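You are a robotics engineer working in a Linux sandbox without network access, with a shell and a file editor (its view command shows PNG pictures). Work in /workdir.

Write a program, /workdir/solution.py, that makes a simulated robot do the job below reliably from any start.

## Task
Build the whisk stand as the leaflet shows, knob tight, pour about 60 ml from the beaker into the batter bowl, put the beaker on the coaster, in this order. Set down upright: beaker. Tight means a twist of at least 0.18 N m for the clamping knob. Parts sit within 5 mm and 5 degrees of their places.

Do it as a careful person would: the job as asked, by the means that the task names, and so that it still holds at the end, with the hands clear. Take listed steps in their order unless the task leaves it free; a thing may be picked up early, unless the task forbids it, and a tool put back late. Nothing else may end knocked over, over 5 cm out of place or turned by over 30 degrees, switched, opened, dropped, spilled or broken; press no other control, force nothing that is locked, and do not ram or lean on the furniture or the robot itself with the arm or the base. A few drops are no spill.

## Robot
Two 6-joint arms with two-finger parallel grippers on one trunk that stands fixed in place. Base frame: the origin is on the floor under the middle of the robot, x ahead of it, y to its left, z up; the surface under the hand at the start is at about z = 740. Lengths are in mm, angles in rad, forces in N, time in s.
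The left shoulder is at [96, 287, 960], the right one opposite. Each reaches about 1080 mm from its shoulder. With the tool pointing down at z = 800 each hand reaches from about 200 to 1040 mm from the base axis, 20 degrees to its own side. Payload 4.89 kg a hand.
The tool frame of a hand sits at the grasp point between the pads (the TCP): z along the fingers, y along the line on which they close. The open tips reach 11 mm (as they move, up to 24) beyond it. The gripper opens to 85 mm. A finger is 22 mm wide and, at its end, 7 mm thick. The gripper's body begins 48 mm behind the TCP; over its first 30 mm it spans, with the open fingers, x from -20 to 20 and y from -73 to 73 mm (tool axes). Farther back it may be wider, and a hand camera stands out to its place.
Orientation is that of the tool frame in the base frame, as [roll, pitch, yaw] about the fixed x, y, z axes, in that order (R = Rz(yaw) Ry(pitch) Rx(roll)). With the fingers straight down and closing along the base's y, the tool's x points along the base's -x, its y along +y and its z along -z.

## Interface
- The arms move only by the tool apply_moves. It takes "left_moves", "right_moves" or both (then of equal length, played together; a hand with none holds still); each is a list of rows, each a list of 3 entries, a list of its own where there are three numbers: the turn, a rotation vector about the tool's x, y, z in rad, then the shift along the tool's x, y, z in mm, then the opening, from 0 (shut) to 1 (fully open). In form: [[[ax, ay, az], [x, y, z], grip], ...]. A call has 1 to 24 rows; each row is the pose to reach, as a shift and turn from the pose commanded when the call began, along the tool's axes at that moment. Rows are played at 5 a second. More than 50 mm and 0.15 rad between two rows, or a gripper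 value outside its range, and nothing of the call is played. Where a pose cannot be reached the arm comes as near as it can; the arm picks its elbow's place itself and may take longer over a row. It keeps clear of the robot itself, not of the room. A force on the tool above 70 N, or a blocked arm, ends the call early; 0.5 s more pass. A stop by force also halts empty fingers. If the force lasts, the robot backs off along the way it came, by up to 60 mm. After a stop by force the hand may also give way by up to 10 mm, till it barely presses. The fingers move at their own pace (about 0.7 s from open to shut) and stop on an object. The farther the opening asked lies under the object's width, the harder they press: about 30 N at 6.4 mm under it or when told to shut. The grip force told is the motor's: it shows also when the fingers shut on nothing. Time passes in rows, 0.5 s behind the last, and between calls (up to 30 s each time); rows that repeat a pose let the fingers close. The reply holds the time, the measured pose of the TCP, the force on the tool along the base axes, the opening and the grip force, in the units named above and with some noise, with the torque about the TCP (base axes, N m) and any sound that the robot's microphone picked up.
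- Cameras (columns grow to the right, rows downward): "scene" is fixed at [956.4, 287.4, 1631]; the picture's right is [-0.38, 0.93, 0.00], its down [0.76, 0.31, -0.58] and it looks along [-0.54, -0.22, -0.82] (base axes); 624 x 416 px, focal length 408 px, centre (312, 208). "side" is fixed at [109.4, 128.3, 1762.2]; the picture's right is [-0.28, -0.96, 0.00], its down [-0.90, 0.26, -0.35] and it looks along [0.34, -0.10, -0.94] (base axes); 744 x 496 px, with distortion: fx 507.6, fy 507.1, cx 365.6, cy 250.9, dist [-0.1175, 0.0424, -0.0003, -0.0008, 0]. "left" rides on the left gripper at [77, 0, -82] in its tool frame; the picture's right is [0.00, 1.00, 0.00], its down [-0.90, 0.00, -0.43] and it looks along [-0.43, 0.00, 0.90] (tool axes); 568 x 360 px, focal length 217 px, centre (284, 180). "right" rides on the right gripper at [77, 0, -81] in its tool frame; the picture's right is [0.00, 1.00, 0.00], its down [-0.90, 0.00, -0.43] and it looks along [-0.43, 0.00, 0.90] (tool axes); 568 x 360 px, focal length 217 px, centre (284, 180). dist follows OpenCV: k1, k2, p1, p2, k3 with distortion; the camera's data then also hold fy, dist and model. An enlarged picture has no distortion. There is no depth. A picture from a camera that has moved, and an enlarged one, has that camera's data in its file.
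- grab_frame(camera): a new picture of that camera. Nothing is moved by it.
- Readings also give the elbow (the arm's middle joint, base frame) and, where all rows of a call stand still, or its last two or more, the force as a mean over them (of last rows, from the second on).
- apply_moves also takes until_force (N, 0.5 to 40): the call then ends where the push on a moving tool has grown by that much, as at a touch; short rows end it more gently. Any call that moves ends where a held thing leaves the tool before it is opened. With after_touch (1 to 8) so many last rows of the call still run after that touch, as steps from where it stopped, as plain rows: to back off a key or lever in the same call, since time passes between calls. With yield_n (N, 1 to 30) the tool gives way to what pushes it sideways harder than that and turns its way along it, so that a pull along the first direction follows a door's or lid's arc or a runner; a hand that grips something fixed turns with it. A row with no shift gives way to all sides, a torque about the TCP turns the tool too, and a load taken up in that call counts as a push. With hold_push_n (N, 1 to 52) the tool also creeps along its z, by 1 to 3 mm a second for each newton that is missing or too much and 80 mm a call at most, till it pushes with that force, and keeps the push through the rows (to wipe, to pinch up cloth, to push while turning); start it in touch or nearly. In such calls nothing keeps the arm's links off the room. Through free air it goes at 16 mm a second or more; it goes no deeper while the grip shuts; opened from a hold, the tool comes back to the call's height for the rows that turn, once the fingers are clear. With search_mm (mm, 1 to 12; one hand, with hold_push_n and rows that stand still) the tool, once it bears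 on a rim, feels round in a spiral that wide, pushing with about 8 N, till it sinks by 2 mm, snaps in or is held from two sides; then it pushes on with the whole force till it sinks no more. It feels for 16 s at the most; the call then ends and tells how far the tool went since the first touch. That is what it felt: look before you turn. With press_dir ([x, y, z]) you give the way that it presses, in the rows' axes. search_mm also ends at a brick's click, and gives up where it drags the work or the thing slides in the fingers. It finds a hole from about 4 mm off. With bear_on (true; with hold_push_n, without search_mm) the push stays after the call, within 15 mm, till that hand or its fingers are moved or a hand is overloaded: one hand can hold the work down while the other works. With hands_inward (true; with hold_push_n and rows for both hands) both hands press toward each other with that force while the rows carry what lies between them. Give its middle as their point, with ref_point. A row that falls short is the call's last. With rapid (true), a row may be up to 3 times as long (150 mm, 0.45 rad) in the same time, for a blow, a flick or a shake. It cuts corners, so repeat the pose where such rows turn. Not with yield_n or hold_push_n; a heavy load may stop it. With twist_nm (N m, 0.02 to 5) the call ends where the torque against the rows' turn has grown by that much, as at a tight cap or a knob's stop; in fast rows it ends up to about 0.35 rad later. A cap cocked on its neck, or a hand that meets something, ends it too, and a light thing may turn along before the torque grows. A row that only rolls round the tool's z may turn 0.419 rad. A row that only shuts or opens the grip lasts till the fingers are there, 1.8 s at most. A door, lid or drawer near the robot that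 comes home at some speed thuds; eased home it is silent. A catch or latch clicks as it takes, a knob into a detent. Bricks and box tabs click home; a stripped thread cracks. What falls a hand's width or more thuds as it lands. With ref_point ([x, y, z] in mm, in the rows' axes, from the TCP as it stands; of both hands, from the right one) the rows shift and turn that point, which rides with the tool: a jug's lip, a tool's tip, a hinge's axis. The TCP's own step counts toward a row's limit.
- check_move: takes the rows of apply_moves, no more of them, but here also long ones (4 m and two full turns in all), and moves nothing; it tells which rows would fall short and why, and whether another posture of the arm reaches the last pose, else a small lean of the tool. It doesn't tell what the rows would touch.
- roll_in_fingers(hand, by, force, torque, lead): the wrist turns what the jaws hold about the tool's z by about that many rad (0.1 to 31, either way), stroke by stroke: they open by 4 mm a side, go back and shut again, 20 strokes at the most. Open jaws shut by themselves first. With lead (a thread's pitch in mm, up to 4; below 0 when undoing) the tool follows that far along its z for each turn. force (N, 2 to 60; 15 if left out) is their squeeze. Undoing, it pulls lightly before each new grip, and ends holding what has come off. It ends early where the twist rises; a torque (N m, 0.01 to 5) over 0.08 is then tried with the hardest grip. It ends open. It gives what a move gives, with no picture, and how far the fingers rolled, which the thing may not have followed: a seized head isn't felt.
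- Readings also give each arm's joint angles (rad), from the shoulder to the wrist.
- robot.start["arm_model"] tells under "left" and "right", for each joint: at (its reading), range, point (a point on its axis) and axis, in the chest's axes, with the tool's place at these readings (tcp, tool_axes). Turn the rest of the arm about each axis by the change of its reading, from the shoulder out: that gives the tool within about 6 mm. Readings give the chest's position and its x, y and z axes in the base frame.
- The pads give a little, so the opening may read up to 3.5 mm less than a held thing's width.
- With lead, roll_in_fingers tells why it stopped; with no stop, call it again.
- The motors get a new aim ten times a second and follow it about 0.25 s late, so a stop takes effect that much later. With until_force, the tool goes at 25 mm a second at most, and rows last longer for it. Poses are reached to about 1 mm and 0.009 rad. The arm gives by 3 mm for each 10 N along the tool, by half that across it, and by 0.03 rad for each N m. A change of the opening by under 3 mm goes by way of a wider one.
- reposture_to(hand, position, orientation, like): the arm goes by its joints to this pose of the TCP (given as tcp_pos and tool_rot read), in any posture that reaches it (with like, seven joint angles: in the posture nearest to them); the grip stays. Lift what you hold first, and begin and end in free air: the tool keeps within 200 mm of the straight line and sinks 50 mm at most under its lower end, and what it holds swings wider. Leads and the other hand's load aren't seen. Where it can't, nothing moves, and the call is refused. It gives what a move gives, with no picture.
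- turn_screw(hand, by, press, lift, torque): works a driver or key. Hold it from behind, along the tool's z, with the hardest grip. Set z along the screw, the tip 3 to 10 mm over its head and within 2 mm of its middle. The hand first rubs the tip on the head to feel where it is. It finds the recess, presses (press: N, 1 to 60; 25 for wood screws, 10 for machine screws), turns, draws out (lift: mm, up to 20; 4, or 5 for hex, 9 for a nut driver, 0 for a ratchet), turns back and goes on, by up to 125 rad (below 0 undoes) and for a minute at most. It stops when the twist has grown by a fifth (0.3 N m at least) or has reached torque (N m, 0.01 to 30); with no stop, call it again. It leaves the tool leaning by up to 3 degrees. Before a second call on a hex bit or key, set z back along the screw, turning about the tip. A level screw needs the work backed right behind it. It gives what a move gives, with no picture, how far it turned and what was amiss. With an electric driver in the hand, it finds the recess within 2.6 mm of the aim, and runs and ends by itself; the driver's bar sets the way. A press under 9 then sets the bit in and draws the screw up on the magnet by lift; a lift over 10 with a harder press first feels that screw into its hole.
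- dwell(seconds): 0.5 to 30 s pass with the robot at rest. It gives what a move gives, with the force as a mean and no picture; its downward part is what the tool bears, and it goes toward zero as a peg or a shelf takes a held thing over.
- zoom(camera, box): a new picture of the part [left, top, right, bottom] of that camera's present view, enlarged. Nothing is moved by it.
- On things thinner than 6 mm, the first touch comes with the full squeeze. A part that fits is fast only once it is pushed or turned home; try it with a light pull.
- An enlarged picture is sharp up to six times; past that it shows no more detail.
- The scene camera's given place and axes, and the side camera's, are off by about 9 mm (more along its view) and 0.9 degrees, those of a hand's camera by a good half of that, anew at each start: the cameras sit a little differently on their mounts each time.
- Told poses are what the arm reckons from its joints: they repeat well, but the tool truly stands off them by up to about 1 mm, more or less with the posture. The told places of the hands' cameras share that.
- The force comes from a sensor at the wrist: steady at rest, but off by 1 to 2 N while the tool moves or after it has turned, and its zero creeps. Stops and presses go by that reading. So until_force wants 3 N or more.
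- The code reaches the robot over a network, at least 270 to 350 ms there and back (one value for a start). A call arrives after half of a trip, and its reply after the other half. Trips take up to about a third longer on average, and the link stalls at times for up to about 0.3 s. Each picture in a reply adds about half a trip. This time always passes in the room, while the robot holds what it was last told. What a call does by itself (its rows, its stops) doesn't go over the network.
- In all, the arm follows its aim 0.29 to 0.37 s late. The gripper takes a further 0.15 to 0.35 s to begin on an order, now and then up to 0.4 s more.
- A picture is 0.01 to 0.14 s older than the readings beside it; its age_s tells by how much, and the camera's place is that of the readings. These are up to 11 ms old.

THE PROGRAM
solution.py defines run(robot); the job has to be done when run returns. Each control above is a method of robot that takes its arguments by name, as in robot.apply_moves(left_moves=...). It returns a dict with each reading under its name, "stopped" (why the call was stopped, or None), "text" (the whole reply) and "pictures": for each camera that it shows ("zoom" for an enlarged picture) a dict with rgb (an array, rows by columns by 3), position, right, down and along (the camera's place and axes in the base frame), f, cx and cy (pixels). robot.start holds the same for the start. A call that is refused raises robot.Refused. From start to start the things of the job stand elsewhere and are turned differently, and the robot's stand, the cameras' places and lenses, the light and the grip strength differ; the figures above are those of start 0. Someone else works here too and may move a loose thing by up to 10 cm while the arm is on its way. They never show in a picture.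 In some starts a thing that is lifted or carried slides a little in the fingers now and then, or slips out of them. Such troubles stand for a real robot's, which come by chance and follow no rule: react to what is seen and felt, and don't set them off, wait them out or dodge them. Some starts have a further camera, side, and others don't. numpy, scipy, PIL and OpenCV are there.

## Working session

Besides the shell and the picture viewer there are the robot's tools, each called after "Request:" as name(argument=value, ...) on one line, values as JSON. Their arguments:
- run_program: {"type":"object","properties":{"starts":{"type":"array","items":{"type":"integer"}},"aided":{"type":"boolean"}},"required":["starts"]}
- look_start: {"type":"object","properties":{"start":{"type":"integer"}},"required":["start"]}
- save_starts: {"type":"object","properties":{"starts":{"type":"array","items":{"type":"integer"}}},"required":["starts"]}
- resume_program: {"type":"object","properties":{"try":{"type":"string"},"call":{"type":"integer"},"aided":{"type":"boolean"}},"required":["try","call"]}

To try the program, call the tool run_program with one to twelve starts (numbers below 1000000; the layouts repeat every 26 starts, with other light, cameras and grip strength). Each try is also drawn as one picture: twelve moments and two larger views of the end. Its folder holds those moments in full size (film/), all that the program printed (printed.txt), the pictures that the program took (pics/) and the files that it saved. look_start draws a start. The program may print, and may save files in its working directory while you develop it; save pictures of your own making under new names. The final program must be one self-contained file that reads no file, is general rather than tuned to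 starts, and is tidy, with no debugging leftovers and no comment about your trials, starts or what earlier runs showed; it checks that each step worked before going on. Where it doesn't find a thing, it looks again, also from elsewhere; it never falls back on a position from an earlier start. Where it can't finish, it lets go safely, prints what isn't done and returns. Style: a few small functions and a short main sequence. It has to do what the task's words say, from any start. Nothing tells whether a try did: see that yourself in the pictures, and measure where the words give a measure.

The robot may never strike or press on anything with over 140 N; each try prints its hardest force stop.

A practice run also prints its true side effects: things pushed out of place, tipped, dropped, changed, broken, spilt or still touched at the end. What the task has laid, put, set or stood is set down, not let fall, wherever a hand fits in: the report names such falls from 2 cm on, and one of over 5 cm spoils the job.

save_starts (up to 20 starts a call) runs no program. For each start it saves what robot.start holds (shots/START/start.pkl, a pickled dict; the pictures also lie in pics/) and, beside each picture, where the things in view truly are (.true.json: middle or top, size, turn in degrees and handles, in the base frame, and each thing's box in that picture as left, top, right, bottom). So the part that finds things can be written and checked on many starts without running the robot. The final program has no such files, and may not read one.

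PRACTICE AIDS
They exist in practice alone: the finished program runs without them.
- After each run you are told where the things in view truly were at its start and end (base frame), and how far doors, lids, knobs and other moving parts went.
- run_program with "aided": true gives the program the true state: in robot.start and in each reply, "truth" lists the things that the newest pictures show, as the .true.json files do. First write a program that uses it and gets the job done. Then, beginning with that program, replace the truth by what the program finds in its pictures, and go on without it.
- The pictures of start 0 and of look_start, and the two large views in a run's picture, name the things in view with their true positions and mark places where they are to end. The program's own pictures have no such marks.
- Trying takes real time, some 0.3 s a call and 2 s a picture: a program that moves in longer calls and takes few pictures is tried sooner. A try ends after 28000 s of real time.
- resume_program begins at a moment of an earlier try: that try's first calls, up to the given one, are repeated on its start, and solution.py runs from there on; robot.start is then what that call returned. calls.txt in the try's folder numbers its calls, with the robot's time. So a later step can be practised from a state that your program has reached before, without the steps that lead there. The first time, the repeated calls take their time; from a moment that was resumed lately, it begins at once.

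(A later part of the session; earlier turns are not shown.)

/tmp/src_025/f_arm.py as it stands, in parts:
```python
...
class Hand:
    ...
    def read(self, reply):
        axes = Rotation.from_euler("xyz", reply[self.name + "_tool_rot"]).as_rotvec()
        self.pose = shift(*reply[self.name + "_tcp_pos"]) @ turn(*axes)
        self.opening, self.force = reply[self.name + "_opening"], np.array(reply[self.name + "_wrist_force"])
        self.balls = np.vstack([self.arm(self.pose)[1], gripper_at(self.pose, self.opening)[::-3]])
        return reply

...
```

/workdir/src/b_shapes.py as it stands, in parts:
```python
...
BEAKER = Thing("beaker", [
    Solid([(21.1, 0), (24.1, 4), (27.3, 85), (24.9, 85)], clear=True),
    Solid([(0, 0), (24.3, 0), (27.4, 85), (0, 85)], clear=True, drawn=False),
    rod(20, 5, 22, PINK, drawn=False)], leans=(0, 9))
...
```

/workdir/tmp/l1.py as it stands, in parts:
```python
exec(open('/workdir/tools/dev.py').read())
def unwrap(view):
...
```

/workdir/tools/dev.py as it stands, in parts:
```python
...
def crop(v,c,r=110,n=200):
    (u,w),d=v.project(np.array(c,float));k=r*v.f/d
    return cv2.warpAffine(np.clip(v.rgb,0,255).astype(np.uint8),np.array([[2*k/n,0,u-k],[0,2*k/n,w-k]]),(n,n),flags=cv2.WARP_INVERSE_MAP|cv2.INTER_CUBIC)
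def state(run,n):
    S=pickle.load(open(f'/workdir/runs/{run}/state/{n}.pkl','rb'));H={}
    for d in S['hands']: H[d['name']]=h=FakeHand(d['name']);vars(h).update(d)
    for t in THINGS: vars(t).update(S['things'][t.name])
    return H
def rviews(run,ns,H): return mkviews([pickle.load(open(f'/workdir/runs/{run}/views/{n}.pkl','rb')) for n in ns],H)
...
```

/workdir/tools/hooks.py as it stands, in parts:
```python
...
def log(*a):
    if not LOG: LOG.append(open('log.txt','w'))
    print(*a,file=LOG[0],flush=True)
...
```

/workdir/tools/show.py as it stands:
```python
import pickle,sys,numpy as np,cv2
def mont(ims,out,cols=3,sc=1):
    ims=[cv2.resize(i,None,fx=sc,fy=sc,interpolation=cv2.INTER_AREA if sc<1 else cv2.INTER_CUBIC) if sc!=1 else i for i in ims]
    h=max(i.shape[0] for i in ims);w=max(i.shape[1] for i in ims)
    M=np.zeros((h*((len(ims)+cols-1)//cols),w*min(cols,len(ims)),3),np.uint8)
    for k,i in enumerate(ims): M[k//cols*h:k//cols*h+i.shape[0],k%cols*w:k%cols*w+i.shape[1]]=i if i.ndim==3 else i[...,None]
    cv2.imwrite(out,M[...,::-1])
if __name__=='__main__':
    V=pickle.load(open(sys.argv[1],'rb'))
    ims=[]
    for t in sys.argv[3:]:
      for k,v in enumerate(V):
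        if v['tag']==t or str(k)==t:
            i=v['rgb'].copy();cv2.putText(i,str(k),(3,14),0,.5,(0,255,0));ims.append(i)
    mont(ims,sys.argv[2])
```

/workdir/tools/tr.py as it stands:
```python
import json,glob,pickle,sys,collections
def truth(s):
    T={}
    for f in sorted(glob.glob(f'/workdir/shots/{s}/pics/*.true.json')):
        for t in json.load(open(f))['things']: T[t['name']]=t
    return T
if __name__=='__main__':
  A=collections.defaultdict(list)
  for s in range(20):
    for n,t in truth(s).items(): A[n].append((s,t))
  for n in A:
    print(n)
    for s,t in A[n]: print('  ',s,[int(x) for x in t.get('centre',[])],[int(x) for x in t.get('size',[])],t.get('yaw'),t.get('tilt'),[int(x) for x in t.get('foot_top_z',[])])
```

```bash
cd /workdir && cat src/e_search.py src/f_arm.py src/g_look.py
```

```text
# ---------------------------------------------------------------- finding things

LIKE_ENOUGH = 0.25


class Cues:
    """For each cell of the space over the table, the colours and level edges that the views agree on."""
    CELL, BEARINGS = 4.0, 8

    def __init__(self, views, low=(130, -700, TABLE_Z), high=(1170, 640, TABLE_Z + 190)):
        self.low = np.array(low, float)
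        xs, ys, zs = (np.arange(a, b, self.CELL) for a, b in zip(low, high))
        self.shape = len(zs), len(ys), len(xs)
        layers = [self.layers(view, (self.low + high) / 2) for view in views]
        self.grid = np.stack([self.level(views, layers, z) for z in zs], axis=1)
        self.grid *= self.over_table()
        self.cells = self.grid.reshape(len(self.grid), -1)

    def over_table(self):
        top = cv2.morphologyEx(np.uint8(self.grid[YELLOW, 0] + self.grid[WOOD, 0] > 3), cv2.MORPH_OPEN, np.ones((9, 9)))
        return cv2.dilate(cv2.fillConvexPoly(top, cv2.convexHull(cv2.findNonZero(top)), 1), np.ones((15, 15)))

    def bare_spots(self):
        """Places with a hand's width of bare table all round."""
        bare = np.pad(np.uint8(self.grid[WOOD, 0] > 3), 1)
        room = cv2.distanceTransform(cv2.medianBlur(bare, 5), cv2.DIST_L2, 5)[1::8, 1::8] * self.CELL
        return [self.low + 8 * self.CELL * np.array([x, y, 0]) for y, x in np.argwhere(room > 95)]

    def strike(self, thing):
        """Takes out the cues that a found thing explains."""
        margin = 30 if thing is LEAFLET else 3
        skin = place(thing.pose, thing.skin) - self.low
        low = np.clip((skin.min(0) - margin - 8) // self.CELL, 0, self.shape[::-1]).astype(int)
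        high = np.clip((skin.max(0) + margin + 8) // self.CELL, 0, self.shape[::-1]).astype(int)
        cells = np.indices(high - low).reshape(3, -1).T + low
        x, y, z = cells[thing.distance(thing.pose, self.low + self.CELL * cells) < margin].T
        self.grid[:, z, y, x] = 0

    def layers(self, view, middle):
        blur = 0.3 * self.CELL * view.f / norm(middle - view.pose[:3, 3])
        stack = np.dstack([np.log(view.rgb + 50), view.free, view.colours]).astype(np.float32)
        return [cv2.GaussianBlur(stack[..., k:k + 4], (0, 0), blur) for k in (0, 4, 8)]

    def level(self, views, layers, z):
        plane = np.array([[self.CELL, 0, self.low[0]], [0, self.CELL, self.low[1]], [0, 0, z], [0, 0, 1]])
        count, total = 0.7, 0
        for view, images in zip(views, layers):
            lens = np.array([[view.f, 0, view.centre[0]], [0, view.f, view.centre[1]], [0, 0, 1]])
            warp = lens @ inv(view.pose)[:3] @ plane
            flat = [channel for image in images for channel in cv2.split(cv2.warpPerspective(
                image, warp, self.shape[:0:-1], flags=cv2.WARP_INVERSE_MAP | cv2.INTER_LINEAR))]
            seen = cv2.erode(np.float32(flat[3] > 0.99), None)
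            dx, dy = (np.array([cv2.Sobel(c, -1, k, 1 - k) for c in flat[:3]]) for k in (1, 0))
            xx, yy, xy = (dx * dx).sum(0), (dy * dy).sum(0), (dx * dy).sum(0)
            energy = xx + yy + 0.15
            total = total + seen * np.array([(yy - xx) / energy, -2 * xy / energy, *flat[4:]])
            count = count + seen
        edges = [total[0] * np.cos(double) + total[1] * np.sin(double) for double in around(self.BEARINGS)]
        return np.rint(np.clip(np.array([*total[2:], *edges]) / count, 0, 1) * 7).astype(np.uint8)

    def best_places(self, thing, attitude, rise):
        """The best scores and poses of the thing in that attitude, with its lowest point up to rise."""
        corner = place(attitude, thing.skin).min(0)
        pose, eye = shift(*-corner) @ attitude, UP * 1e5
        points, directions = thing.edges(pose, eye)
        bearing = np.rint(np.arctan2(directions[:, 1], directions[:, 0]) / np.pi * self.BEARINGS) % self.BEARINGS
        edges = np.c_[points / self.CELL, bearing + len(COLOUR_RANGES)][abs(directions[:, 2]) < 0.9]
        skin = place(pose, thing.skin)
        skin = np.c_[skin / self.CELL, thing.colours][thing.shows(pose, skin, eye) & (thing.colours != PLAIN)]
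        groups = [[edges[::2], edges[1::2]], [skin[skin[:, 3] == colour] for colour in set(skin[:, 3])]]
        size = (int(rise / self.CELL) + 1) * self.shape[1] * self.shape[2]
        edge, colour = (sum(self.votes(group, size) // len(kind) for group in kind) for kind in groups)
        score = np.multiply(edge, np.uint8(colour // 2 + 15), dtype=np.uint16).reshape(-1, *self.shape[1:])
        for _ in range(30 if attitude[2, 2] > 0.99 else 6):
            z, y, x = np.unravel_index(score.argmax(), score.shape)
            yield int(score[z, y, x]), shift(*self.low + self.CELL * np.array([x, y, z])) @ pose
            score[:, max(y - 6, 0):y + 7, max(x - 6, 0):x + 7] = 0

    def votes(self, marks, size):
        """For each shift of the marks (cell and cue), the sum of the cues under 36 of them."""
        marks = np.rint(marks[marks[:, 2] < self.shape[0]]).astype(int)
        total = np.zeros(size, np.uint8)
        for x, y, z, cue in marks[np.arange(36) * len(marks) // 36] if len(marks) else ():
            cells = self.cells[cue, max((z * self.shape[1] + y) * self.shape[2] + x, 0):][:size]
            total[:len(cells)] += cells
        return total


def attitudes(thing):
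    """The ways in which the thing may stand, lean or lie."""
    count = int(2 * np.pi * thing.radius / 10) + 1
    for lean in rad(thing.leans):
        if lean > 1:
            yield from (turn(z=heading) @ turn(x=lean) for heading in around(count))
        elif not thing.fold:
            yield from (turn(z=heading) @ turn(x=lean) for heading in around(int(count * np.sin(lean)) + 1))
        elif lean == 0:
            yield from (turn(z=heading / thing.fold) for heading in around(count // thing.fold + 2))


def likeness(thing, pose, views):
    """How well the views show the thing's edges at that pose, from 0 to 1; edges that coincide count once."""
    scores, weights = [[LIKE_ENOUGH]], [[12]]
    for view in views:
        points, _, gap, scale, clear = match_edges(view, *thing.edges(pose, view.pose[:3, 3]), 1.5)
        pixel = view.project(points)[0] @ [1, 1j]
        crowd = np.maximum(1 - abs(pixel[:, None] - pixel) * scale / 3, 0).sum(0)
        scores.append(clear * np.exp(-0.5 * gap ** 2 / (0.2 + 0.4 * scale ** 2)))
        weights.append(1 / crowd)
    return np.average(np.concatenate(scores), weights=np.concatenate(weights))


def tint(thing, pose, views):
    """How well the views show the thing's colours at that pose, from 0.3 to 1."""
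    skin, scores = place(pose, thing.skin), [np.zeros(3)]
    for view in views:
        pixels = view.project(skin)[0]
        seen = (sample(view.free, pixels) > 0) & thing.shows(pose, skin, view.pose[:3, 3]) & (thing.colours != PLAIN)
        columns, rows = np.rint(pixels[seen]).astype(int).T
        scores.append(view.colours[rows, columns, thing.colours[seen]])
    return min(1, 0.3 + np.concatenate(scores).mean()) if thing.colours.max() > PLAIN else 1


def overlaps(thing, pose):
    skin = place(pose, thing.skin)
    return any(np.mean(other.distance(other.pose, skin) < -3) > 0.12 for other in thing.others())


def guesses(thing, cues):
    """Distinct likely poses, the best first, upright and other ones in turn."""
    rise = 60 if thing in PARTS else 24 if any(thing.leans) else 8
    hits = [hit for attitude in attitudes(thing) for hit in cues.best_places(thing, attitude, rise)]
    ends = thing.middle + thing.radius * np.array([UP, -UP, (thing.fold == 1, 0, 0)])
    kinds = [], []
    for _, pose in sorted(hits, key=lambda hit: -hit[0]):
        kind = kinds[int(pose[2, 2] < 0.8)]
        if len(kind) < 45 and all(norm(place(pose, ends) - place(guess, ends), axis=1).max() > 30 for guess in kind):
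            kind.append(pose)
    return [pose for pair in itertools.zip_longest(*kinds) for pose in pair if pose is not None]


def search(thing, views, cues):
    """The likeness and the pose of the best match for the thing."""
    best = 0, None
    for tried, guess in enumerate(guesses(thing, cues)):
        pose = fit(thing, guess, views, thing.slack, (7, 5, 3, 2))
        score = 0 if overlaps(thing, pose) else likeness(thing, pose, views) * tint(thing, pose, views)
        if score > best[0]:
            best = score, pose
        if tried >= 3 and best[0] > 0.42:
            break
    return best
# ---------------------------------------------------------------- arms

def lost(thing, how="is not where it was"):
    """Forgets where the thing is, or the stand that it is part of."""
    (FOOT if thing.seated else thing).pose = None
    return Trouble(f"the {thing.name} {how}")


class Hand:
    """One arm with its gripper and its camera."""
    UPPER_ARM, FOREARM, ASIDE, WRIST, TOOL = 425, 392, 134, 100, 242

    def __init__(self, robot, name):
        self.robot, self.name, self.side = robot, name, 1 if name == "left" else -1
        self.base = np.add(robot.start["chest position"], robot.start["arm_model"][name]["point"][0])
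        self.other = self.held = self.hold = self.pinch = None
        self.grip, self.mount, self.heard = 1.0, np.eye(4), ""
        self.home = lookout(self, 330, 600, 1230, 0, 0)
        self.parked = self.arm(self.home)[1]
        self.read(robot.start)
        self.wide = View(robot.start["pictures"][name], self)
        self.bracket = inv(self.pose) @ self.wide.told

    def read(self, reply):
        axes = Rotation.from_euler("xyz", reply[self.name + "_tool_rot"]).as_rotvec()
        self.pose = shift(*reply[self.name + "_tcp_pos"]) @ turn(*axes)
        self.opening, self.force = reply[self.name + "_opening"], np.array(reply[self.name + "_wrist_force"])
        self.balls = np.vstack([self.arm(self.pose)[1], gripper_at(self.pose, self.opening)[::-3]])
        return reply

    def play(self, poses, **options):
        """Moves through the poses and gives the last reply."""
        while True:
            poses = between(self.pose, poses[0], 49, 0.149) + poses[1:]
            ways, poses = [inv(self.pose) @ pose for pose in poses[:23]], poses[23:]
            rows = [[rotvec(way).tolist(), way[:3, 3].tolist(), self.grip] for way in ways + ways[-1:]]
            reply = self.read(self.robot.apply_moves(**{self.name + "_moves": rows}, **options))
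            self.heard += reply["text"].partition("heard:")[2]
            if self.held and (self.opening < self.pinch.width / 4 or "left the tool" in reply["text"]):
                thing, self.held = self.held, None
                raise lost(thing, "slipped out")
            if reply["stopped"] or not poses:
                return reply

    def go(self, pose, mm=20, **options):
        return self.play(between(self.pose, pose, mm, 0.1), **options)

    def open_to(self, opening):
        self.grip = min(opening / 85, 1.0)
        return self.play([self.pose])

    def look(self, points=None):
        """A new view, enlarged so that it just shows the points."""
        if points is None:
            return View(self.robot.grab_frame(camera=self.name)["pictures"][self.name], self)
        self.wide.told = self.pose @ self.bracket
        size = np.array(self.wide.free.shape[::-1], float)
        pixels = np.clip(self.wide.project(points)[0], 0, size)
        part = size * np.clip(((np.ptp(pixels, axis=0) + 24) / size).max(), 1 / 5, 0.99)
        corner = np.clip((pixels.min(0) + pixels.max(0) - part) / 2, 0, size - part)
        box = np.r_[corner, corner + part].tolist()
        return View(self.robot.zoom(camera=self.name, box=box)["pictures"]["zoom"], self)

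    def posture(self, pose):
        """Swing, reach and height of the wrist, and pitch, roll and twist of the tool."""
        x, y, height = place(pose, -self.TOOL * UP) - self.base
        reach = np.sqrt(max(x * x + y * y - self.ASIDE ** 2, 0))
        swing = np.arctan2(y, x) + self.side * np.arctan2(self.ASIDE, reach)
        axes = turn(z=-swing) @ pose @ DOWN
        return np.array([swing, reach, height, np.arctan2(axes[0, 2], axes[2, 2]),
                         -np.arcsin(np.clip(axes[1, 2], -1, 1)), np.arctan2(axes[1, 0], axes[1, 1])])

    def pose_of(self, posture):
        swing, reach, height, pitch, roll, twist = posture
        wrist = shift(*self.base) @ turn(z=swing) @ shift(reach, -self.side * self.ASIDE, height)
        return wrist @ turn(y=pitch) @ turn(x=roll) @ turn(z=twist) @ DOWN @ shift(z=self.TOOL)

    def arm(self, pose):
        """How far the joints stay from their limits at that pose, and balls that fill the arm."""
        swing, reach, height, pitch, roll, twist = self.posture(pose)
        out, up = reach - self.WRIST * np.cos(pitch), height + self.WRIST * np.sin(pitch)
        a, b = self.UPPER_ARM, self.FOREARM
        bend = np.arccos(np.clip((out * out + up * up - a * a - b * b) / (2 * a * b), -1, 1))
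        lean = np.arctan2(out, up) - np.arctan2(b * np.sin(bend), a + b * np.cos(bend))
        slack = min(2.2 - abs(swing), 1.8 - abs(lean), bend - 0.2, 2.8 - bend, (reach - 60) / 300,
                    2.9 - abs(lean + bend - pitch - 1.8), 1.35 - abs(roll), 3.0 - abs(twist))
        elbow = a * np.sin(lean), a * np.cos(lean)
        balls = [(t * elbow[0], 138, t * elbow[1], 60) for t in (0, 0.25, 0.5, 0.75, 1)]
        balls += [(out + t * (elbow[0] - out), 7, up + t * (elbow[1] - up), 48) for t in (1, 0.8, 0.6, 0.4, 0.2, 0)]
        balls = np.array(balls + [(out, 70, up, 48), (out, self.ASIDE, up, 55), (reach, self.ASIDE, height, 55)])
        balls[:, :3] = place(turn(z=swing), balls[:, :3] * [1, -self.side, 1]) + self.base
        return slack, balls


def gripper_at(pose, opening):
    balls = gripper_balls(int(min(opening, 85)))
    return np.c_[place(pose, balls[:, :3]), balls[:, 3]]


def ball_gap(a, b):
    return (norm(a[:, None, :3] - b[:, :3], axis=2) - a[:, 3:] - b[:, 3]).min()


def gaps(balls, but=()):
    """How far the balls stay from the table, from the robot's trunk and from each thing near them."""
    (x, y, z, r), points = balls.T, balls[:, :3]
    found = [z - TABLE_Z - r, np.minimum(np.maximum(x - 160, z - 810), np.hypot(x, y) - 70) - r]
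    for thing in THINGS:
        if thing.pose is not None and thing not in but:
            near = norm(points - thing.centre, axis=1) < thing.radius + r + 40
            if near.any():
                found.append(thing.distance(thing.pose, points[near]) - r[near])
    return np.array([gap.min() for gap in found])


def strain(hand, pose, opening, but=()):
    """How awkward and cramped a pose is; infinite where it is out of reach or touches something."""
    slack, arm = hand.arm(pose)
    if slack < 0.05:
        return np.inf
    gripper = gripper_at(pose, opening)
    room = np.r_[gaps(np.vstack([arm, gripper]), but), ball_gap(arm[:10], gripper[-14:]),
                 ball_gap(np.vstack([arm, gripper[-14:]]), hand.other.parked) / 4 - 15]
    if room.min() < 1:
        return np.inf
    return 0.3 / min(slack, 0.8) + np.maximum(4 / room - 0.1, 0).sum() + 1 + pose[2, 2]


def room_at(hand, pose):
    """The least gap round the arm and its load; below 0 where the pose is out of reach."""
    slack, arm = hand.arm(pose)
    if slack < 0:
        return -100
    gripper = gripper_at(pose, max(hand.opening, 85 * hand.grip))
    balls = np.vstack([arm, gripper])
    if hand.held:
        skin = place(pose @ hand.hold, hand.held.skin[::3])
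        balls = np.vstack([balls, np.c_[skin, np.zeros(len(skin))]])
    return min(*gaps(balls, [hand.held]), ball_gap(balls[::2], hand.other.balls) - 30, ball_gap(arm[:10], gripper[-14:]) + 20)


def sweeps(hand, start, end, arch):
    """Arched ways across: the one that is easiest for the joints or those that keep the beaker upright."""
    a, b = hand.posture(start), hand.posture(end)
    span, bulge = abs(b - a), np.array([0, 500 - (a[1] + b[1]) / 2, 400, 0, 0, 0]) * arch / 400
    length = norm([span[0] * max(a[1], b[1]) + hand.TOOL * norm(span[3:5]), *(span + 3 * abs(bulge))[1:3]])
    yaw = rotvec(end @ inv(start))[2]
    for yaw in (yaw, yaw - np.copysign(2 * np.pi, yaw)) if hand.held is BEAKER else (0,):
        count = max(norm([span[0] + span[5], *span[3:5]]) / 0.07, abs(yaw) / 0.05, length / (15 if yaw else 22))
        parts = np.linspace(0, 1, int(count) + 2)[1:-1]
        poses = [hand.pose_of(a + t * (b - a) + 4 * t * (1 - t) * bulge) for t in parts]
        if hand.held is BEAKER:
            poses = [shift(*place(pose, -hand.TOOL * UP)) @ turn(z=t * yaw) @ turn(*rotvec(start)) @ shift(z=hand.TOOL)
                     for t, pose in zip(parts, poses)]
        yield poses + [end]


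def headroom(hand, pose):
    """How far the hand can go straight up from the pose."""
    need = min(room_at(hand, pose), 8) - 4
    return next((z for z in range(0, 400, 20) if room_at(hand, shift(z=z + 20) @ pose) < need), 400)


def route(hand, goal):
    """The lowest clear way to the goal: up, across and down."""
    def clear(pose):
        need = min(room - 3 + norm((pose - end)[:2, 3]) / 8 for room, end in zip(rooms, ends))
        return room_at(hand, pose) > (min(need, 10) if tight else 25)

    ends = hand.pose, goal
    rooms, rises = [max(room_at(hand, end), 0) for end in ends], [headroom(hand, end) for end in ends]
    lowest = 780 if norm((goal - hand.pose)[:2, 3]) < 170 else 930
    for tight, arch, height in itertools.product((False, True), (0, 100, 250), range(lowest, 1300, 50)):
        tops = [shift(z=np.clip(height - end[2, 3], 0, rise)) @ end for end, rise in zip(ends, rises)]
        for across in sweeps(hand, *tops, arch):
            if all(map(clear, across[::-5] + across)):
                legs = between(hand.pose, tops[0], 22, 1), across, between(tops[1], goal, 22, 1)
                stops = [hand.pose] + [pose for leg in legs for pose in leg[1::2] + leg[-1:]]
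                return [pose for a, b in itertools.pairwise(stops) for pose in between(a, b, 48, 0.145)]
    raise Trouble(f"the {hand.name} arm finds no clear way")


def travel(hand, goal):
    stopped = hand.play(route(hand, goal))["stopped"]
    if stopped or norm((hand.pose - goal)[:3, 3]) > 15:
        raise Trouble(f"the {hand.name} arm fell short ({stopped})")


def lookout(hand, x, y, z, yaw, tilt):
    """The tool's pose with its camera at that place, mirrored for the right hand."""
    return shift(x, hand.side * y, z) @ turn(z=-hand.side * rad(yaw)) @ turn(y=-rad(tilt)) @ DOWN @ shift(-77, 0, 81)


def park(hand):
    """Swings the arm out to its side; a load keeps its lean."""
    home = hand.pose_of(np.r_[hand.posture(hand.home)[:3], hand.posture(hand.pose if hand.held else hand.home)[3:]])
    if norm((hand.pose - home)[:3, 3]) > 20:
        travel(hand, home)


# ---------------------------------------------------------------- looking

LOOKOUTS = [(300, 40, 1200, 0, 5), (520, 30, 1190, -90, -15), (720, 200, 1220, -140, 5),
            (680, 330, 1220, 0, -15), (540, 500, 1200, 90, 10), (360, 300, 1200, 20, -20)]


def tour(hands, raised=0):
    """Views of the whole table by each free hand in turn."""
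    views = []
    for hand in (hand for hand in hands if not hand.held):
        park(hand.other)
        hand.grip = 1.0
        for spot in LOOKOUTS:
            with contextlib.suppress(Trouble):
                travel(hand, shift(z=raised) @ lookout(hand, *spot))
                views.append(hand.look())
    return views


def find(things, views):
    """Seeks the things; those that the views don't show are left without a pose."""
    cues = Cues(views)
    BARE_SPOTS[:] = cues.bare_spots()
    for thing in things:
        thing.pose = None
    for thing in sorted(THINGS, key=things.__contains__):
        if thing in things:
            score, pose = search(thing, views, cues)
            if score > (0.22 if thing is HOLDER else 0.32):
                thing.pose = pose
                thing.pose = best_fit(thing, views, thing.slack, shift(*thing.centre), 12 * (thing in PARTS))
        if thing.pose is not None and thing is not BOARD:
            cues.strike(thing)


def first_calibration(hands, views):
    """Takes for the foot the guess that the cameras' mounts can be fitted to best."""
    trials = []
    for guess in guesses(FOOT, Cues(views, high=(1170, 640, TABLE_Z + 70)))[:5]:
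        FOOT.pose, hands[0].mount, hands[1].mount = guess, np.eye(4), np.eye(4)
        calibrate(hands, [FOOT], views, (16, 12, 9, 6, 4, 3, 2))
        trials.append((likeness(FOOT, FOOT.pose, views), [hand.mount for hand in hands]))
        if trials[-1][0] > 0.55:
            break
    hands[0].mount, hands[1].mount = max(trials, key=lambda trial: trial[0])[1]


def survey(hands):
    views = tour(hands)
    first_calibration(hands, views)
    find(THINGS, views)
    flat = [thing for thing in (BOARD, FOOT, REST) if thing.pose is not None]
    if BOARD in flat:
        BOARD.pose[2, 3] = TABLE_Z + 0.2
    calibrate(hands, flat, views, (4, 3, 2, 2))
    for thing in THINGS:
        if thing.pose is not None and thing not in flat:
            thing.pose = fit(thing, thing.pose, views, thing.slack, (3, 2))
    missing = [thing for thing in THINGS if thing.pose is None]
    if missing:
        find(missing, views + tour(hands[::-1], 80))


def seek(hands, needed, raised):
    """Looks round again where a needed thing is lost, for it and for all that has moved."""
    missing = [thing for thing in needed if thing.pose is None]
    if missing:
        views = tour(sorted(hands, key=lambda hand: -norm(hand.pose - hand.home)), raised)
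        find([thing for thing in THINGS if not (thing.seated or holder(hands, thing))
              and (thing.pose is None or likeness(thing, thing.pose, views) < LIKE_ENOUGH)], views)
    for thing in missing:
        if thing.pose is None:
            raise Trouble(f"the {thing.name} is not to be seen")
        if thing in (KNOB, BATTERY):
            tell_way_up(hands, thing)
    for thing in SEATS if FOOT in missing else ():
        thing.pose = seat(thing) if thing.seated else thing.pose


def close_view(hand, thing):
    return hand.look(place(thing.pose, thing.skin))


def examine(hand, thing, pose):
    """Close views of the thing from both sides of a pose of the tool."""
    park(hand.other)
    hand.grip, views = 1.0, []
    for side in (-80, 80):
        spots = (shift(*side * unit(pose[:3, 1] * [1, 1, 0]) + z * UP) @ pose @ shift(z=-40) for z in range(60, 300, 40))
        travel(hand, next((spot for spot in spots if room_at(hand, spot) > 26), shift(z=50) @ pose))
        views.append(close_view(hand, thing))
    return views


def overhead(hands, thing, height):
    """The hand and the pose that stand most easily that high over the thing's middle."""
    ways = itertools.product(hands, [shift(*thing.centre + height * UP) @ turn(z=heading) @ DOWN for heading in around(8)])
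    return min(ways, key=lambda way: strain(*way, 0, [thing]))


def best_fit(thing, views, slack, frame, tries=0, starts=()):
    """The fit that begins at the thing's pose, unless a try a little off it or another start is clearly better."""
    nudges = np.random.default_rng(1).normal(size=(tries, 6)) * np.minimum(slack, (5, 5, 5, *[5 / thing.radius] * 3))
    starts = [*starts, *(frame @ step(nudge) @ inv(frame) @ thing.pose for nudge in nudges)]
    score = functools.partial(likeness, thing, views=views)
    rough = sorted((fit(thing, start, views, slack, (7, 4, 2.5), frame) for start in starts), key=score)
    poses = [fit(thing, start, views, slack, (3, 2, 1.2, 0.8), frame) for start in [thing.pose] + rough[-4:]]
    return max(poses, key=lambda pose: score(pose) + 0.04 * (pose is poses[0]))


def refit(thing, views, slack=None, starts=()):
    """Corrects the thing's pose, if the last view shows it about there."""
    pose = best_fit(thing, views, slack or thing.slack, shift(*thing.centre), 12, starts)
    if likeness(thing, pose, views[-1:]) < LIKE_ENOUGH:
        raise lost(thing)
    thing.pose = pose


def tell_way_up(hands, thing):
    """Sees from close by how a thing lies that is too small to tell from afar."""
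    hand, pose = overhead(hands, thing, 60)
    turns = itertools.product(around(12), rad([0, 60, 90, 180]), rad([0, 30]))
    starts = [shift(*thing.centre) @ turn(z=heading) @ turn(x=lean) @ turn(z=spin) @ shift(*-thing.middle)
              for heading, lean, spin in turns]
    refit(thing, examine(hand, thing, pose), FREE, starts)
```

```bash
cd /workdir && cat tools/mk.sh tools/hooks.py tools/dev.py tools/lg.sh tools/v.py tools/ed.py; ls tmp | head -80
```

```text
#!/bin/bash
# mk.sh [final | trial.py]
cd /workdir
if [ "$1" = final ]; then cat src/*.py > solution.py; else cat src/*.py tools/hooks.py $1 > solution.py; fi
python3 -c "import runpy;runpy.run_path(\"solution.py\")"


# ================= development hooks
import pickle, time, os, traceback, glob
np.set_printoptions(precision=2, suppress=True, linewidth=200)
cv2.setNumThreads(1)
def six(T): return np.r_[T[:3,3],np.degrees(rotvec(T))]
NAMES={'board':'yellow backdrop board','leaflet':'whisk stand leaflet','column rest':'column rest','whisk holder':'whisk holder','coaster':'coaster','foot':'whisk stand foot','column':'steel column','bowl':'batter bowl','holder arm':'holder arm','knob':'clamping knob','whisk':'geared whisk','motor':'blender motor','battery':'battery pack','beaker':'beaker'}
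class Spy:
    def __init__(s,robot): s.r=robot;s.n=0;s.start=robot.start;s.Refused=robot.Refused;s.truth={};s.clock=robot.start.get('clock',0);s.hands=None;s.last={}
    def __getattr__(s,name):
        def call(**k):
            s.dump()
            r=getattr(s.r,name)(**k);s.n+=1
            if 'clock' in r: s.clock=r['clock'];s.last={a:b for a,b in r.items() if a not in('pictures','truth')}
            T=r.get('truth')
            if T:
                for t in (T['things'] if isinstance(T,dict) and 'things' in T else T): s.truth[t['name']]=t
            if name not in('zoom','grab_frame'):
                h=k.get('hand') or ('left' if 'left_moves' in k else 'right')
                o={a:(np.round(b,2).tolist() if not isinstance(b,(str,bool)) else b) for a,b in k.items() if not a.endswith('moves')}
                txt=' | '.join(l for l in r['text'].splitlines() if not l.startswith(('left_','right_','clock','chest','left joints','right joints','left joint','right joint')) and l.strip())
                m=k.get(h+'_moves')
                log(f"#{s.n} {s.clock:.0f}s {name[:5]} {h[0]} n={len(m) if m else ''} g={m[-1][2]*85 if m else -1:.0f} {o or ''} p={r.get(h+'_tcp_pos')} F={r.get(h+'_wrist_force')} M={r.get(h+'_moment')} op={r.get(h+'_opening')} {txt[:500]}")
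            return r
        return call
    def dump(s):
        if s.hands:
            os.makedirs('state',exist_ok=True)
            pickle.dump(dict(last=s.last,truth=s.truth,spots=list(BARE_SPOTS),things={t.name:{k:v for k,v in vars(t).items() if k in('pose','seated','full')} for t in THINGS},hands=[{k:(v.name if k=='held' and v else tuple(v) if isinstance(v,tuple) else v) for k,v in vars(h).items() if k not in('robot','other','wide')} for h in s.hands]),open(f'state/{s.n}.pkl','wb'))
LOG=[]
def log(*a):
    if not LOG: LOG.append(open('log.txt','w'))
    print(*a,file=LOG[0],flush=True)
def err(t):
    g=SPY.truth.get(NAMES[t.name])
    return f"err {t.centre-g['centre']} tilt {np.degrees(angle(t.pose[:3,2],UP)):.1f}/{g['tilt']} yaw {np.degrees(np.arctan2(t.pose[1,0],t.pose[0,0])):.1f}/{g['yaw']}" if g and t.pose is not None else ''
_look=Hand.look
def look(s,points=None):
    v=_look(s,points);os.makedirs('views',exist_ok=True)
    pickle.dump(dict(v.picture,cam=s.name,tool=s.pose,opening=s.opening),open(f'views/{SPY.n}.pkl','wb'));v.n=SPY.n
    return v
Hand.look=look
_vi=View.__init__
def vi(s,picture,hand): _vi(s,picture,hand);s.picture=picture;s.n=0
View.__init__=vi
_fit=best_fit;_like=likeness;QUIET=[0];SHOT=[0]
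def best_fit(thing,views,slack,frame,*more):
    p=_fit(thing,views,slack,frame,*more);pose=thing.pose
    if not QUIET[0] and len(views)<6:
        f=shift(*place(pose,thing.middle)) if frame is None else frame
        old,thing.pose=thing.pose,p
        log(f'   fit {thing.name} v{[v.n for v in views]} like {_like(thing,p,views[-1:]):.2f} moved',six(inv(f)@p@inv(pose)@f),'at',p[:3,3],err(thing));thing.pose=old
        v=views[-1];im=np.clip(v.rgb,0,255).astype(np.uint8)
        for u,w in np.rint(v.project(thing.edges(p,v.pose[:3,3])[0])[0]).astype(int):
            if 0<=u<im.shape[1]-1 and 0<=w<im.shape[0]-1 and v.free[w,u]: im[w:w+2,u:u+2]=(0,255,0)
        cv2.putText(im,str(v.n),(3,14),0,.5,(255,0,0));cv2.imwrite(f'views/{v.n}.jpg',im[...,::-1])
    return p
def wrap(name,quiet=False,show=None):
    if name not in globals(): return
    f=globals()[name]
    def g(*a,**k):
        t=time.process_time();QUIET[0]+=quiet
        try: r=f(*a,**k)
        except Trouble as e: log('!!',name,e);raise
        finally: QUIET[0]-=quiet
        log(f'>> {name}',[x.name for x in a if hasattr(x,'name')],f'cpu {time.process_time()-t:.1f}',show(r,a) if show else '')
        return r
    globals()[name]=g
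def shw(ts,views=None): return ''.join(f"\n      {t.name} {None if t.pose is None else six(t.pose)} {'%.2f'%_like(t,t.pose,views) if views and t.pose is not None else ''} {err(t)}" for t in ts)
wrap('find',True,lambda r,a:shw(a[0],a[1]))
wrap('survey',False,lambda r,a:str([six(h.mount) for h in a[0]]))
wrap('choose',False,lambda r,a:r and f'{r[0].name} grip {six(r[1].pose)} w {r[1].width} open {r[2]} posture {r[0].posture(a[1].pose@r[1].pose)}')
for _n in ('fetch','mount','pour','tighten','insert','put_aside','press_home','flatten_coaster','back_off','tell_way_up'): wrap(_n)
wrap('level',False,lambda r,a:f'v{a[0].n} {r:.1f}');wrap('lower',False,lambda r,a:f'{r:.1f}');wrap('check_seat',False,lambda r,a:f'miss {(a[1].pose-seat(a[1]))[:3,3]}')
wrap('check_hold',False,lambda r,a:f'{a[0].held.name} hold {six(a[0].hold)} {err(a[0].held)}')
def restore(robot,folder,n):
    S=pickle.load(open(f'/workdir/runs/{folder}/state/{n}.pkl','rb'));now=robot.start
    robot.start=pickle.load(open(f'/workdir/runs/{folder}/start.pkl','rb'));pickle.dump(robot.start,open('start.pkl','wb'))
    hands=[Hand(robot,h['name']) for h in S['hands']];hands[0].other,hands[1].other=hands[::-1]
    BARE_SPOTS[:]=S.get('spots',[])
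    for t in THINGS: vars(t).update(S['things'][t.name])
    for h,d in zip(hands,S['hands']):
        vars(h).update(d);h.held={t.name:t for t in THINGS}.get(h.held)
        if d.get('pinch'): h.pinch=Grip(*d['pinch'])
    for h in hands: h.read(S['last'])
    robot.n=n;robot.hands=hands;robot.last=S['last']
    return hands
STEPS=[(n,functools.partial(mount,*a.args) if hasattr(a,'args') else globals()[a.__name__],t) for n,a,t in STEPS]
def go_on(robot,folder,n,first,last=None):
    hands=restore(robot,folder,n);k=[first in s[0] for s in STEPS].index(True)
    for s in STEPS[k:]:
        if not attempt(hands,*s[1:]): print('failed',s[0]);break
        if last and last in s[0]: break
    else: withdraw(hands)
    return hands
_hi=Hand.__init__
def hi(s,robot,name):
    _hi(s,robot,name);robot.hands=(robot.hands or [])+[s]
Hand.__init__=hi
_run=run
def run(robot):
    global SPY
    SPY=Spy(robot)
    if 'arm_model' in robot.start and robot.start.get('clock',1)==0: pickle.dump(dict(robot.start),open('start.pkl','wb'))
    try: globals().get('trial',_run)(SPY)
    except Exception: log(traceback.format_exc());print(traceback.format_exc()[-150:])
    SPY.dump();log('end',SPY.clock,'cpu',time.process_time())
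import os
os.environ['OPENBLAS_NUM_THREADS']='1'
import sys,pickle,time,glob,types
sys.path.insert(0,'/workdir/tools')
for _f in sorted(glob.glob('/workdir/src/[a-y]_*.py')): exec(compile(open(_f).read(),_f,'exec'))
from show import mont
from tr import truth
np.set_printoptions(precision=2,suppress=True,linewidth=200)
class FakeHand:
    def __init__(s,n): s.name=n;s.mount=np.eye(4)
def six(T): return np.r_[T[:3,3],np.degrees(rotvec(T))]
def draw(view,pairs,sc=2,crop=False,col=(0,255,0)):
    im=cv2.resize(np.clip(view.rgb,0,255).astype(np.uint8),None,fx=sc,fy=sc,interpolation=cv2.INTER_CUBIC)
    A=[]
    for th,pose in pairs:
        if pose is None: continue
        p,_=view.project(th.edges(pose,view.pose[:3,3])[0]);p=(p+.5)*sc-.5;A.append(p)
        for u,v in np.rint(p).astype(int):
            if 0<=u<im.shape[1]-1 and 0<=v<im.shape[0]-1: im[v:v+1+(sc>1.5),u:u+1+(sc>1.5)]=col
    if crop:
        A=np.vstack(A);lo=np.maximum(A.min(0)-15,0).astype(int);hi=np.maximum((A.max(0)+15).astype(int),lo+5)
        im=im[lo[1]:hi[1],lo[0]:hi[0]]
        if im.size==0: im=np.zeros((5,5,3),np.uint8)
    return im
NAMES={'board':'yellow backdrop board','leaflet':'whisk stand leaflet','column rest':'column rest','whisk holder':'whisk holder','coaster':'coaster','foot':'whisk stand foot','column':'steel column','bowl':'batter bowl','holder arm':'holder arm','knob':'clamping knob','whisk':'geared whisk','motor':'blender motor','battery':'battery pack','beaker':'beaker'}
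def mkviews(P,H):
    V=[]
    for p in P:
        h=H[p['cam']];h.pose=p['tool'];h.opening=p.get('opening',85);V.append(View(p,h))
    return V
def load(s):
    P=pickle.load(open(sorted(glob.glob(f'/workdir/runs/00[5789]_start{s}/views.pkl'))[0],'rb'))[:12]
    H={h:FakeHand(h) for h in('right','left')};M,F=pickle.load(open(f'/workdir/tmp/found{s}.pkl','rb'))
    for h in H:H[h].mount=M[h]
    for t in THINGS:t.pose=F[t.name]
    return mkviews(P,H),H
def crop(v,c,r=110,n=200):
    (u,w),d=v.project(np.array(c,float));k=r*v.f/d
    return cv2.warpAffine(np.clip(v.rgb,0,255).astype(np.uint8),np.array([[2*k/n,0,u-k],[0,2*k/n,w-k]]),(n,n),flags=cv2.WARP_INVERSE_MAP|cv2.INTER_CUBIC)
def state(run,n):
    S=pickle.load(open(f'/workdir/runs/{run}/state/{n}.pkl','rb'));H={}
    for d in S['hands']: H[d['name']]=h=FakeHand(d['name']);vars(h).update(d)
    for t in THINGS: vars(t).update(S['things'][t.name])
    return H
def rviews(run,ns,H): return mkviews([pickle.load(open(f'/workdir/runs/{run}/views/{n}.pkl','rb')) for n in ns],H)
class FakeRobot:
    def __init__(s,start): s.start=start
def real_hands(run,n):
    S=pickle.load(open(f'/workdir/runs/{run}/state/{n}.pkl','rb'))
    robot=FakeRobot(pickle.load(open(f'/workdir/runs/{run}/start.pkl','rb')))
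    hands=[Hand(robot,h['name']) for h in S['hands']];hands[0].other,hands[1].other=hands[::-1]
    for t in THINGS: vars(t).update(S['things'][t.name])
    for h,d in zip(hands,S['hands']):
        vars(h).update(d);h.held={t.name:t for t in THINGS}.get(h.held)
        if d.get('pinch'): h.pinch=Grip(*d['pinch'])
    for h in hands: h.read(S['last'])
    return hands

def why(hand,pose,opening,but=()):
    slack,arm=hand.arm(pose);g=gripper_at(pose,opening);B=np.vstack([arm,g])
    if slack<.05: return -200+slack,'reach'
    R=[((B[:,2]-TABLE_Z-B[:,3]).min(),'table'),(gaps(B,THINGS)[1],'trunk'),(ball_gap(arm[:10],g[-14:]),'self'),(ball_gap(np.vstack([arm, g[-14:]]), hand.other.parked)-60,'other')]
    for t in THINGS:
        if t.pose is not None and t not in but:
            d=t.distance(t.pose,B[:,:3])-B[:,3];k=d.argmin();R.append((d[k],t.name+str(place(inv(pose),B[k,:3]).round())))
    return min(R)
def explain(hands,thing,plan):
    R=[]
    for h in hands:
        for g in grips(thing):
            p=thing.pose@g.pose
            if p[2,2]>-.3: continue
            w=min([why(h,p,g.width,[thing])]+[why(h,shift(z=z)@p,g.width+9,[] if z else [thing]) for z in (0,18,50)])
            R.append((round(w[0],1),w[1],h.name,six(g.pose).round().tolist(),round(p[2,2],2),round(plan(h,g)[0],1) if w[0]>-15 else 0))
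    print('EXPLAIN',thing.name,six(thing.pose))
    for r in sorted(R,reverse=True)[:8]: print('   ',*r)
def scored(t,pose,v,sc=2):
    im=cv2.resize(np.clip(v.rgb,0,255).astype(np.uint8),None,fx=sc,fy=sc,interpolation=cv2.INTER_CUBIC)
    p,_,gap,scale,clear=match_edges(v,*t.edges(pose,v.pose[:3,3]),1.5);s=clear*np.exp(-0.5*gap**2/(0.2+0.4*scale**2))
    for (u,w),k in zip((v.project(p)[0]+.5)*sc-.5,s): cv2.circle(im,(int(u),int(w)),2,(int(255*(1-k)),int(255*k),0),-1)
    cv2.putText(im,f'{likeness(t,pose,[v]):.2f} {tint(t,pose,[v]):.2f}',(3,22),0,.8,(255,0,0),2);return im
#!/bin/bash
# lg.sh RUN FROM TO : compact log between two patterns
sed -n "/$2/,/${3:-^end}/p" /workdir/runs/$1/log.txt | grep -v "g=85  p.*op=8[0-9.]* $" | grep -v ">> \(fetch\|insert\|check_hold\|back_off\)" | sed -e 's/stopped in row.*as much as was asked.*/STOP/' -e 's/apply //' -e 's/ yaw .*//' -e "s/{'until_force': /{/" -e 's/ M=\[[^]]*\]//' -e 's/  */ /g' -e 's/ posture.*//' | uniq | cut -c1-${4:-210}
import sys,glob,cv2,pickle,os
sys.path.insert(0,'/workdir/tools')
from show import mont
I=[]
for a in sys.argv[1:]:
    if 'start' in a: d=glob.glob('/workdir/runs/'+a)[-1];continue
    raw=a.endswith('r');n=a.rstrip('r')
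    if not raw and os.path.exists(f'{d}/views/{n}.jpg'): I.append(cv2.imread(f'{d}/views/{n}.jpg')[...,::-1])
    else:
        i=pickle.load(open(f'{d}/views/{n}.pkl','rb'))['rgb'].copy();cv2.putText(i,n,(3,14),0,.5,(255,0,0));I.append(i)
mont(I,'/workdir/tmp/a.png',3 if len(I)!=4 else 2)
def sub(p,*pairs):
    s=open(p).read()
    for a,b in zip(pairs[::2],pairs[1::2]):
        assert a in s,(p,a)
        s=s.replace(a,b)
    open(p,'w').write(s)
a.png
b.png
both.sh
c.png
c1.py
c2.py
d2.py
e1.py
found0.pkl
found1.pkl
found10.pkl
found11.pkl
found12.pkl
found13.pkl
found16.pkl
found17.pkl
found18.pkl
found19.pkl
found2.pkl
found3.pkl
found4.pkl
found6.pkl
found7.pkl
found9.pkl
h1.py
h2.py
hb.sh
k1.py
l1.py
m1.py
m2.py
m3.py
m4.py
m5.py
mount0.pkl
nopour.py
o1.txt
o2.txt
o3.txt
p.py
p1.py
p2.py
p3.py
r1.py
spots0.pkl
spots1.pkl
spots10.pkl
spots11.pkl
spots12.pkl
spots13.pkl
spots16.pkl
spots17.pkl
spots18.pkl
spots19.pkl
spots2.pkl
spots3.pkl
spots4.pkl
spots6.pkl
spots7.pkl
spots9.pkl
survey.py
t1.py
t2.py
t3.py
t4.py
t5.py
```

```bash
cd /workdir && grep -H ">> level" runs/02[3-7]*/log.txt | sed 's/runs\///; s/\/log.txt//' | cut -c1-80; grep ">> level" runs/027_start4/log.txt | head -4; python3 tools/v.py 027_start4 376 379 379r
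```

```text
024_start1:>> level [] cpu 0.0 v261 65.9
024_start1:>> level [] cpu 0.0 v265 24.1
024_start14:>> level [] cpu 0.0 v238 64.4
024_start14:>> level [] cpu 0.0 v242 24.9
024_start5:>> level [] cpu 0.0 v219 64.5
024_start5:>> level [] cpu 0.0 v223 25.6
025_start16:>> level [] cpu 0.0 v374 63.8
025_start16:>> level [] cpu 0.0 v378 36.8
025_start17:>> level [] cpu 0.0 v290 65.1
025_start17:>> level [] cpu 0.0 v294 65.4
025_start2:>> level [] cpu 0.0 v226 64.5
025_start2:>> level [] cpu 0.0 v230 65.7
025_start3:>> level [] cpu 0.0 v280 64.4
025_start3:>> level [] cpu 0.0 v284 66.3
025_start6:>> level [] cpu 0.0 v233 67.0
025_start6:>> level [] cpu 0.0 v237 65.8
027_start10:>> level [] cpu 0.0 v230 65.4
027_start10:>> level [] cpu 0.0 v234 25.3
027_start11:>> level [] cpu 0.0 v291 64.8
027_start11:>> level [] cpu 0.0 v295 26.0
027_start12:>> level [] cpu 0.0 v318 64.5
027_start12:>> level [] cpu 0.0 v322 24.2
027_start15:>> level [] cpu 0.0 v218 64.2
027_start15:>> level [] cpu 0.0 v222 23.1
027_start18:>> level [] cpu 0.0 v297 65.8
027_start18:>> level [] cpu 0.0 v301 25.1
027_start4:>> level [] cpu 0.0 v379 44.1
027_start4:>> level [] cpu 0.0 v383 18.7
027_start4:>> level [] cpu 0.0 v387 21.0
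027_start4:>> level [] cpu 0.0 v391 21.0
027_start4:>> level [] cpu 0.0 v394 21.1
027_start4:>> level [] cpu 0.0 v398 21.6
027_start4:>> level [] cpu 0.0 v402 21.1
027_start4:>> level [] cpu 0.0 v406 21.1
027_start4:>> level [] cpu 0.0 v409 21.4
027_start4:>> level [] cpu 0.0 v413 22.9
027_start4:>> level [] cpu 0.0 v417 22.5
027_start4:>> level [] cpu 0.0 v421 22.3
027_start4:>> level [] cpu 0.0 v424 22.9
027_start4:>> level [] cpu 0.0 v428 23.0
027_start4:>> level [] cpu 0.0 v432 22.0
027_start4:>> level [] cpu 0.0 v436 21.4
027_start4:>> level [] cpu 0.0 v439 20.5
027_start4:>> level [] cpu 0.0 v443 20.6
027_start4:>> level [] cpu 0.0 v447 23.0
027_start4:>> level [] cpu 0.0 v451 22.2
027_start4:>> level [] cpu 0.0 v454 22.0
027_start4:>> level [] cpu 0.0 v458 22.1
027_start4:>> level [] cpu 0.0 v462 22.0
027_start4:>> level [] cpu 0.0 v466 22.0
027_start4:>> level [] cpu 0.0 v469 21.5
027_start4:>> level [] cpu 0.0 v473 21.6
027_start4:>> level [] cpu 0.0 v477 22.5
027_start4:>> level [] cpu 0.0 v481 21.1
027_start7:>> level [] cpu 0.0 v234 65.8
027_start7:>> level [] cpu 0.0 v238 25.1
027_start8:>> level [] cpu 0.0 v234 64.9
027_start8:>> level [] cpu 0.0 v238 26.7
>> level [] cpu 0.0 v379 44.1
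>> level [] cpu 0.0 v383 18.7
>> level [] cpu 0.0 v387 21.0
>> level [] cpu 0.0 v391 21.0
```

View /workdir/tmp/a.png

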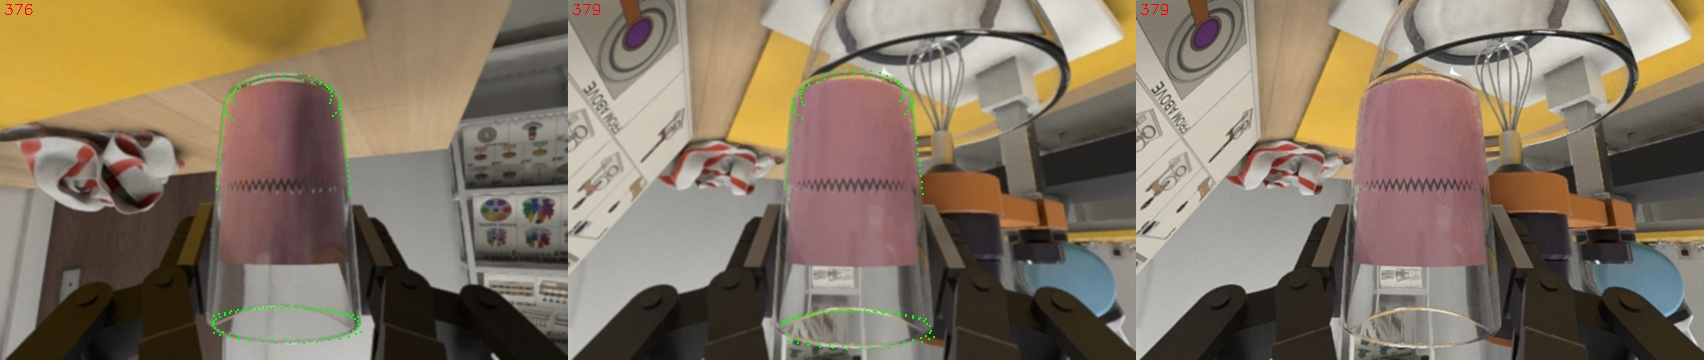

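```bash
cd /workdir && cat tmp/l1.py; cat > tmp/l2.py <<'E'
exec(open('/workdir/tools/dev.py').read())
import re
I=[]
for f in sorted(glob.glob('/workdir/runs/02[3-9]*/log.txt')+glob.glob('/workdir/runs/03*/log.txt')):
    run=f.split('/')[-2]
    for k,m in enumerate(re.findall(r'>> level .* v(\d+) ([\d.]+)',open(f).read())[:3]):
        n=int(m[0]);H=state(run,n);v=rviews(run,[n],H)[0]
        im=crop(v,BEAKER.centre,62,230)
        cv2.putText(im,f'{run[1:3]}_{run[9:]} {m[1]}',(3,14),0,.5,(255,0,0));I.append(im)
mont(I,'/workdir/tmp/a.png',8)
E
python3 tmp/l2.py
```

```text
exec(open('/workdir/tools/dev.py').read())
def unwrap(view):
    eye = place(inv(BEAKER.pose), view.pose[:3, 3])
    zs, bearings = np.arange(4, 84, 0.5), np.linspace(-0.6, 0.6, 25)
    spokes = np.exp(1j * (np.arctan2(eye[1], eye[0]) + bearings)) * (22 + zs[:, None] / 30)
    return zs,bearings,spokes
def level(view):
    zs,bearings,spokes=unwrap(view)
    jumps=[]
    for slant in range(-12,13,2):
        wall = np.dstack([spokes.real, spokes.imag, zs[:, None] + slant * bearings])
        shade = np.log(sample(view.rgb, view.project(place(BEAKER.pose, wall))[0])+15)
        jumps.append(np.min([norm(np.median(np.roll(shade, k, 0) - np.roll(shade, -k, 0), axis=1), axis=1) for k in (2,7)],axis=0))
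    return zs,np.max(jumps,axis=0)
I=[]
for run,n,ml in [('019',193,0),('016',192,0),('016',195,0),('016',203,None),('016',219,None),('016',235,None),('019',203,27),('023',204,54),('021',204,62),('022',204,68)]:
    run+='_start0';H=state(run,n);v,=rviews(run,[n],H)
    zs,b,sp=unwrap(v)
    im=sample(v.rgb, v.project(place(BEAKER.pose, np.dstack([sp.real,sp.imag,zs[:,None]+0*b])))[0])
    im=cv2.resize(np.clip(im,0,255).astype(np.uint8),(80,480));im=np.hstack([im,0*im+255])
    zs,j=level(v)
    for k in range(len(zs)): cv2.line(im,(80,3*k+1),(80+int(j[k]*200),3*k+1),(0,0,0))
    for z in range(10,81,10): cv2.putText(im,str(z),(135,(z-4)*6+4),0,.4,(255,0,0))
    cv2.putText(im,str(ml),(5,20),0,.5,(0,0,255));I.append(im)
mont(I,'tmp/a.png',10)
```

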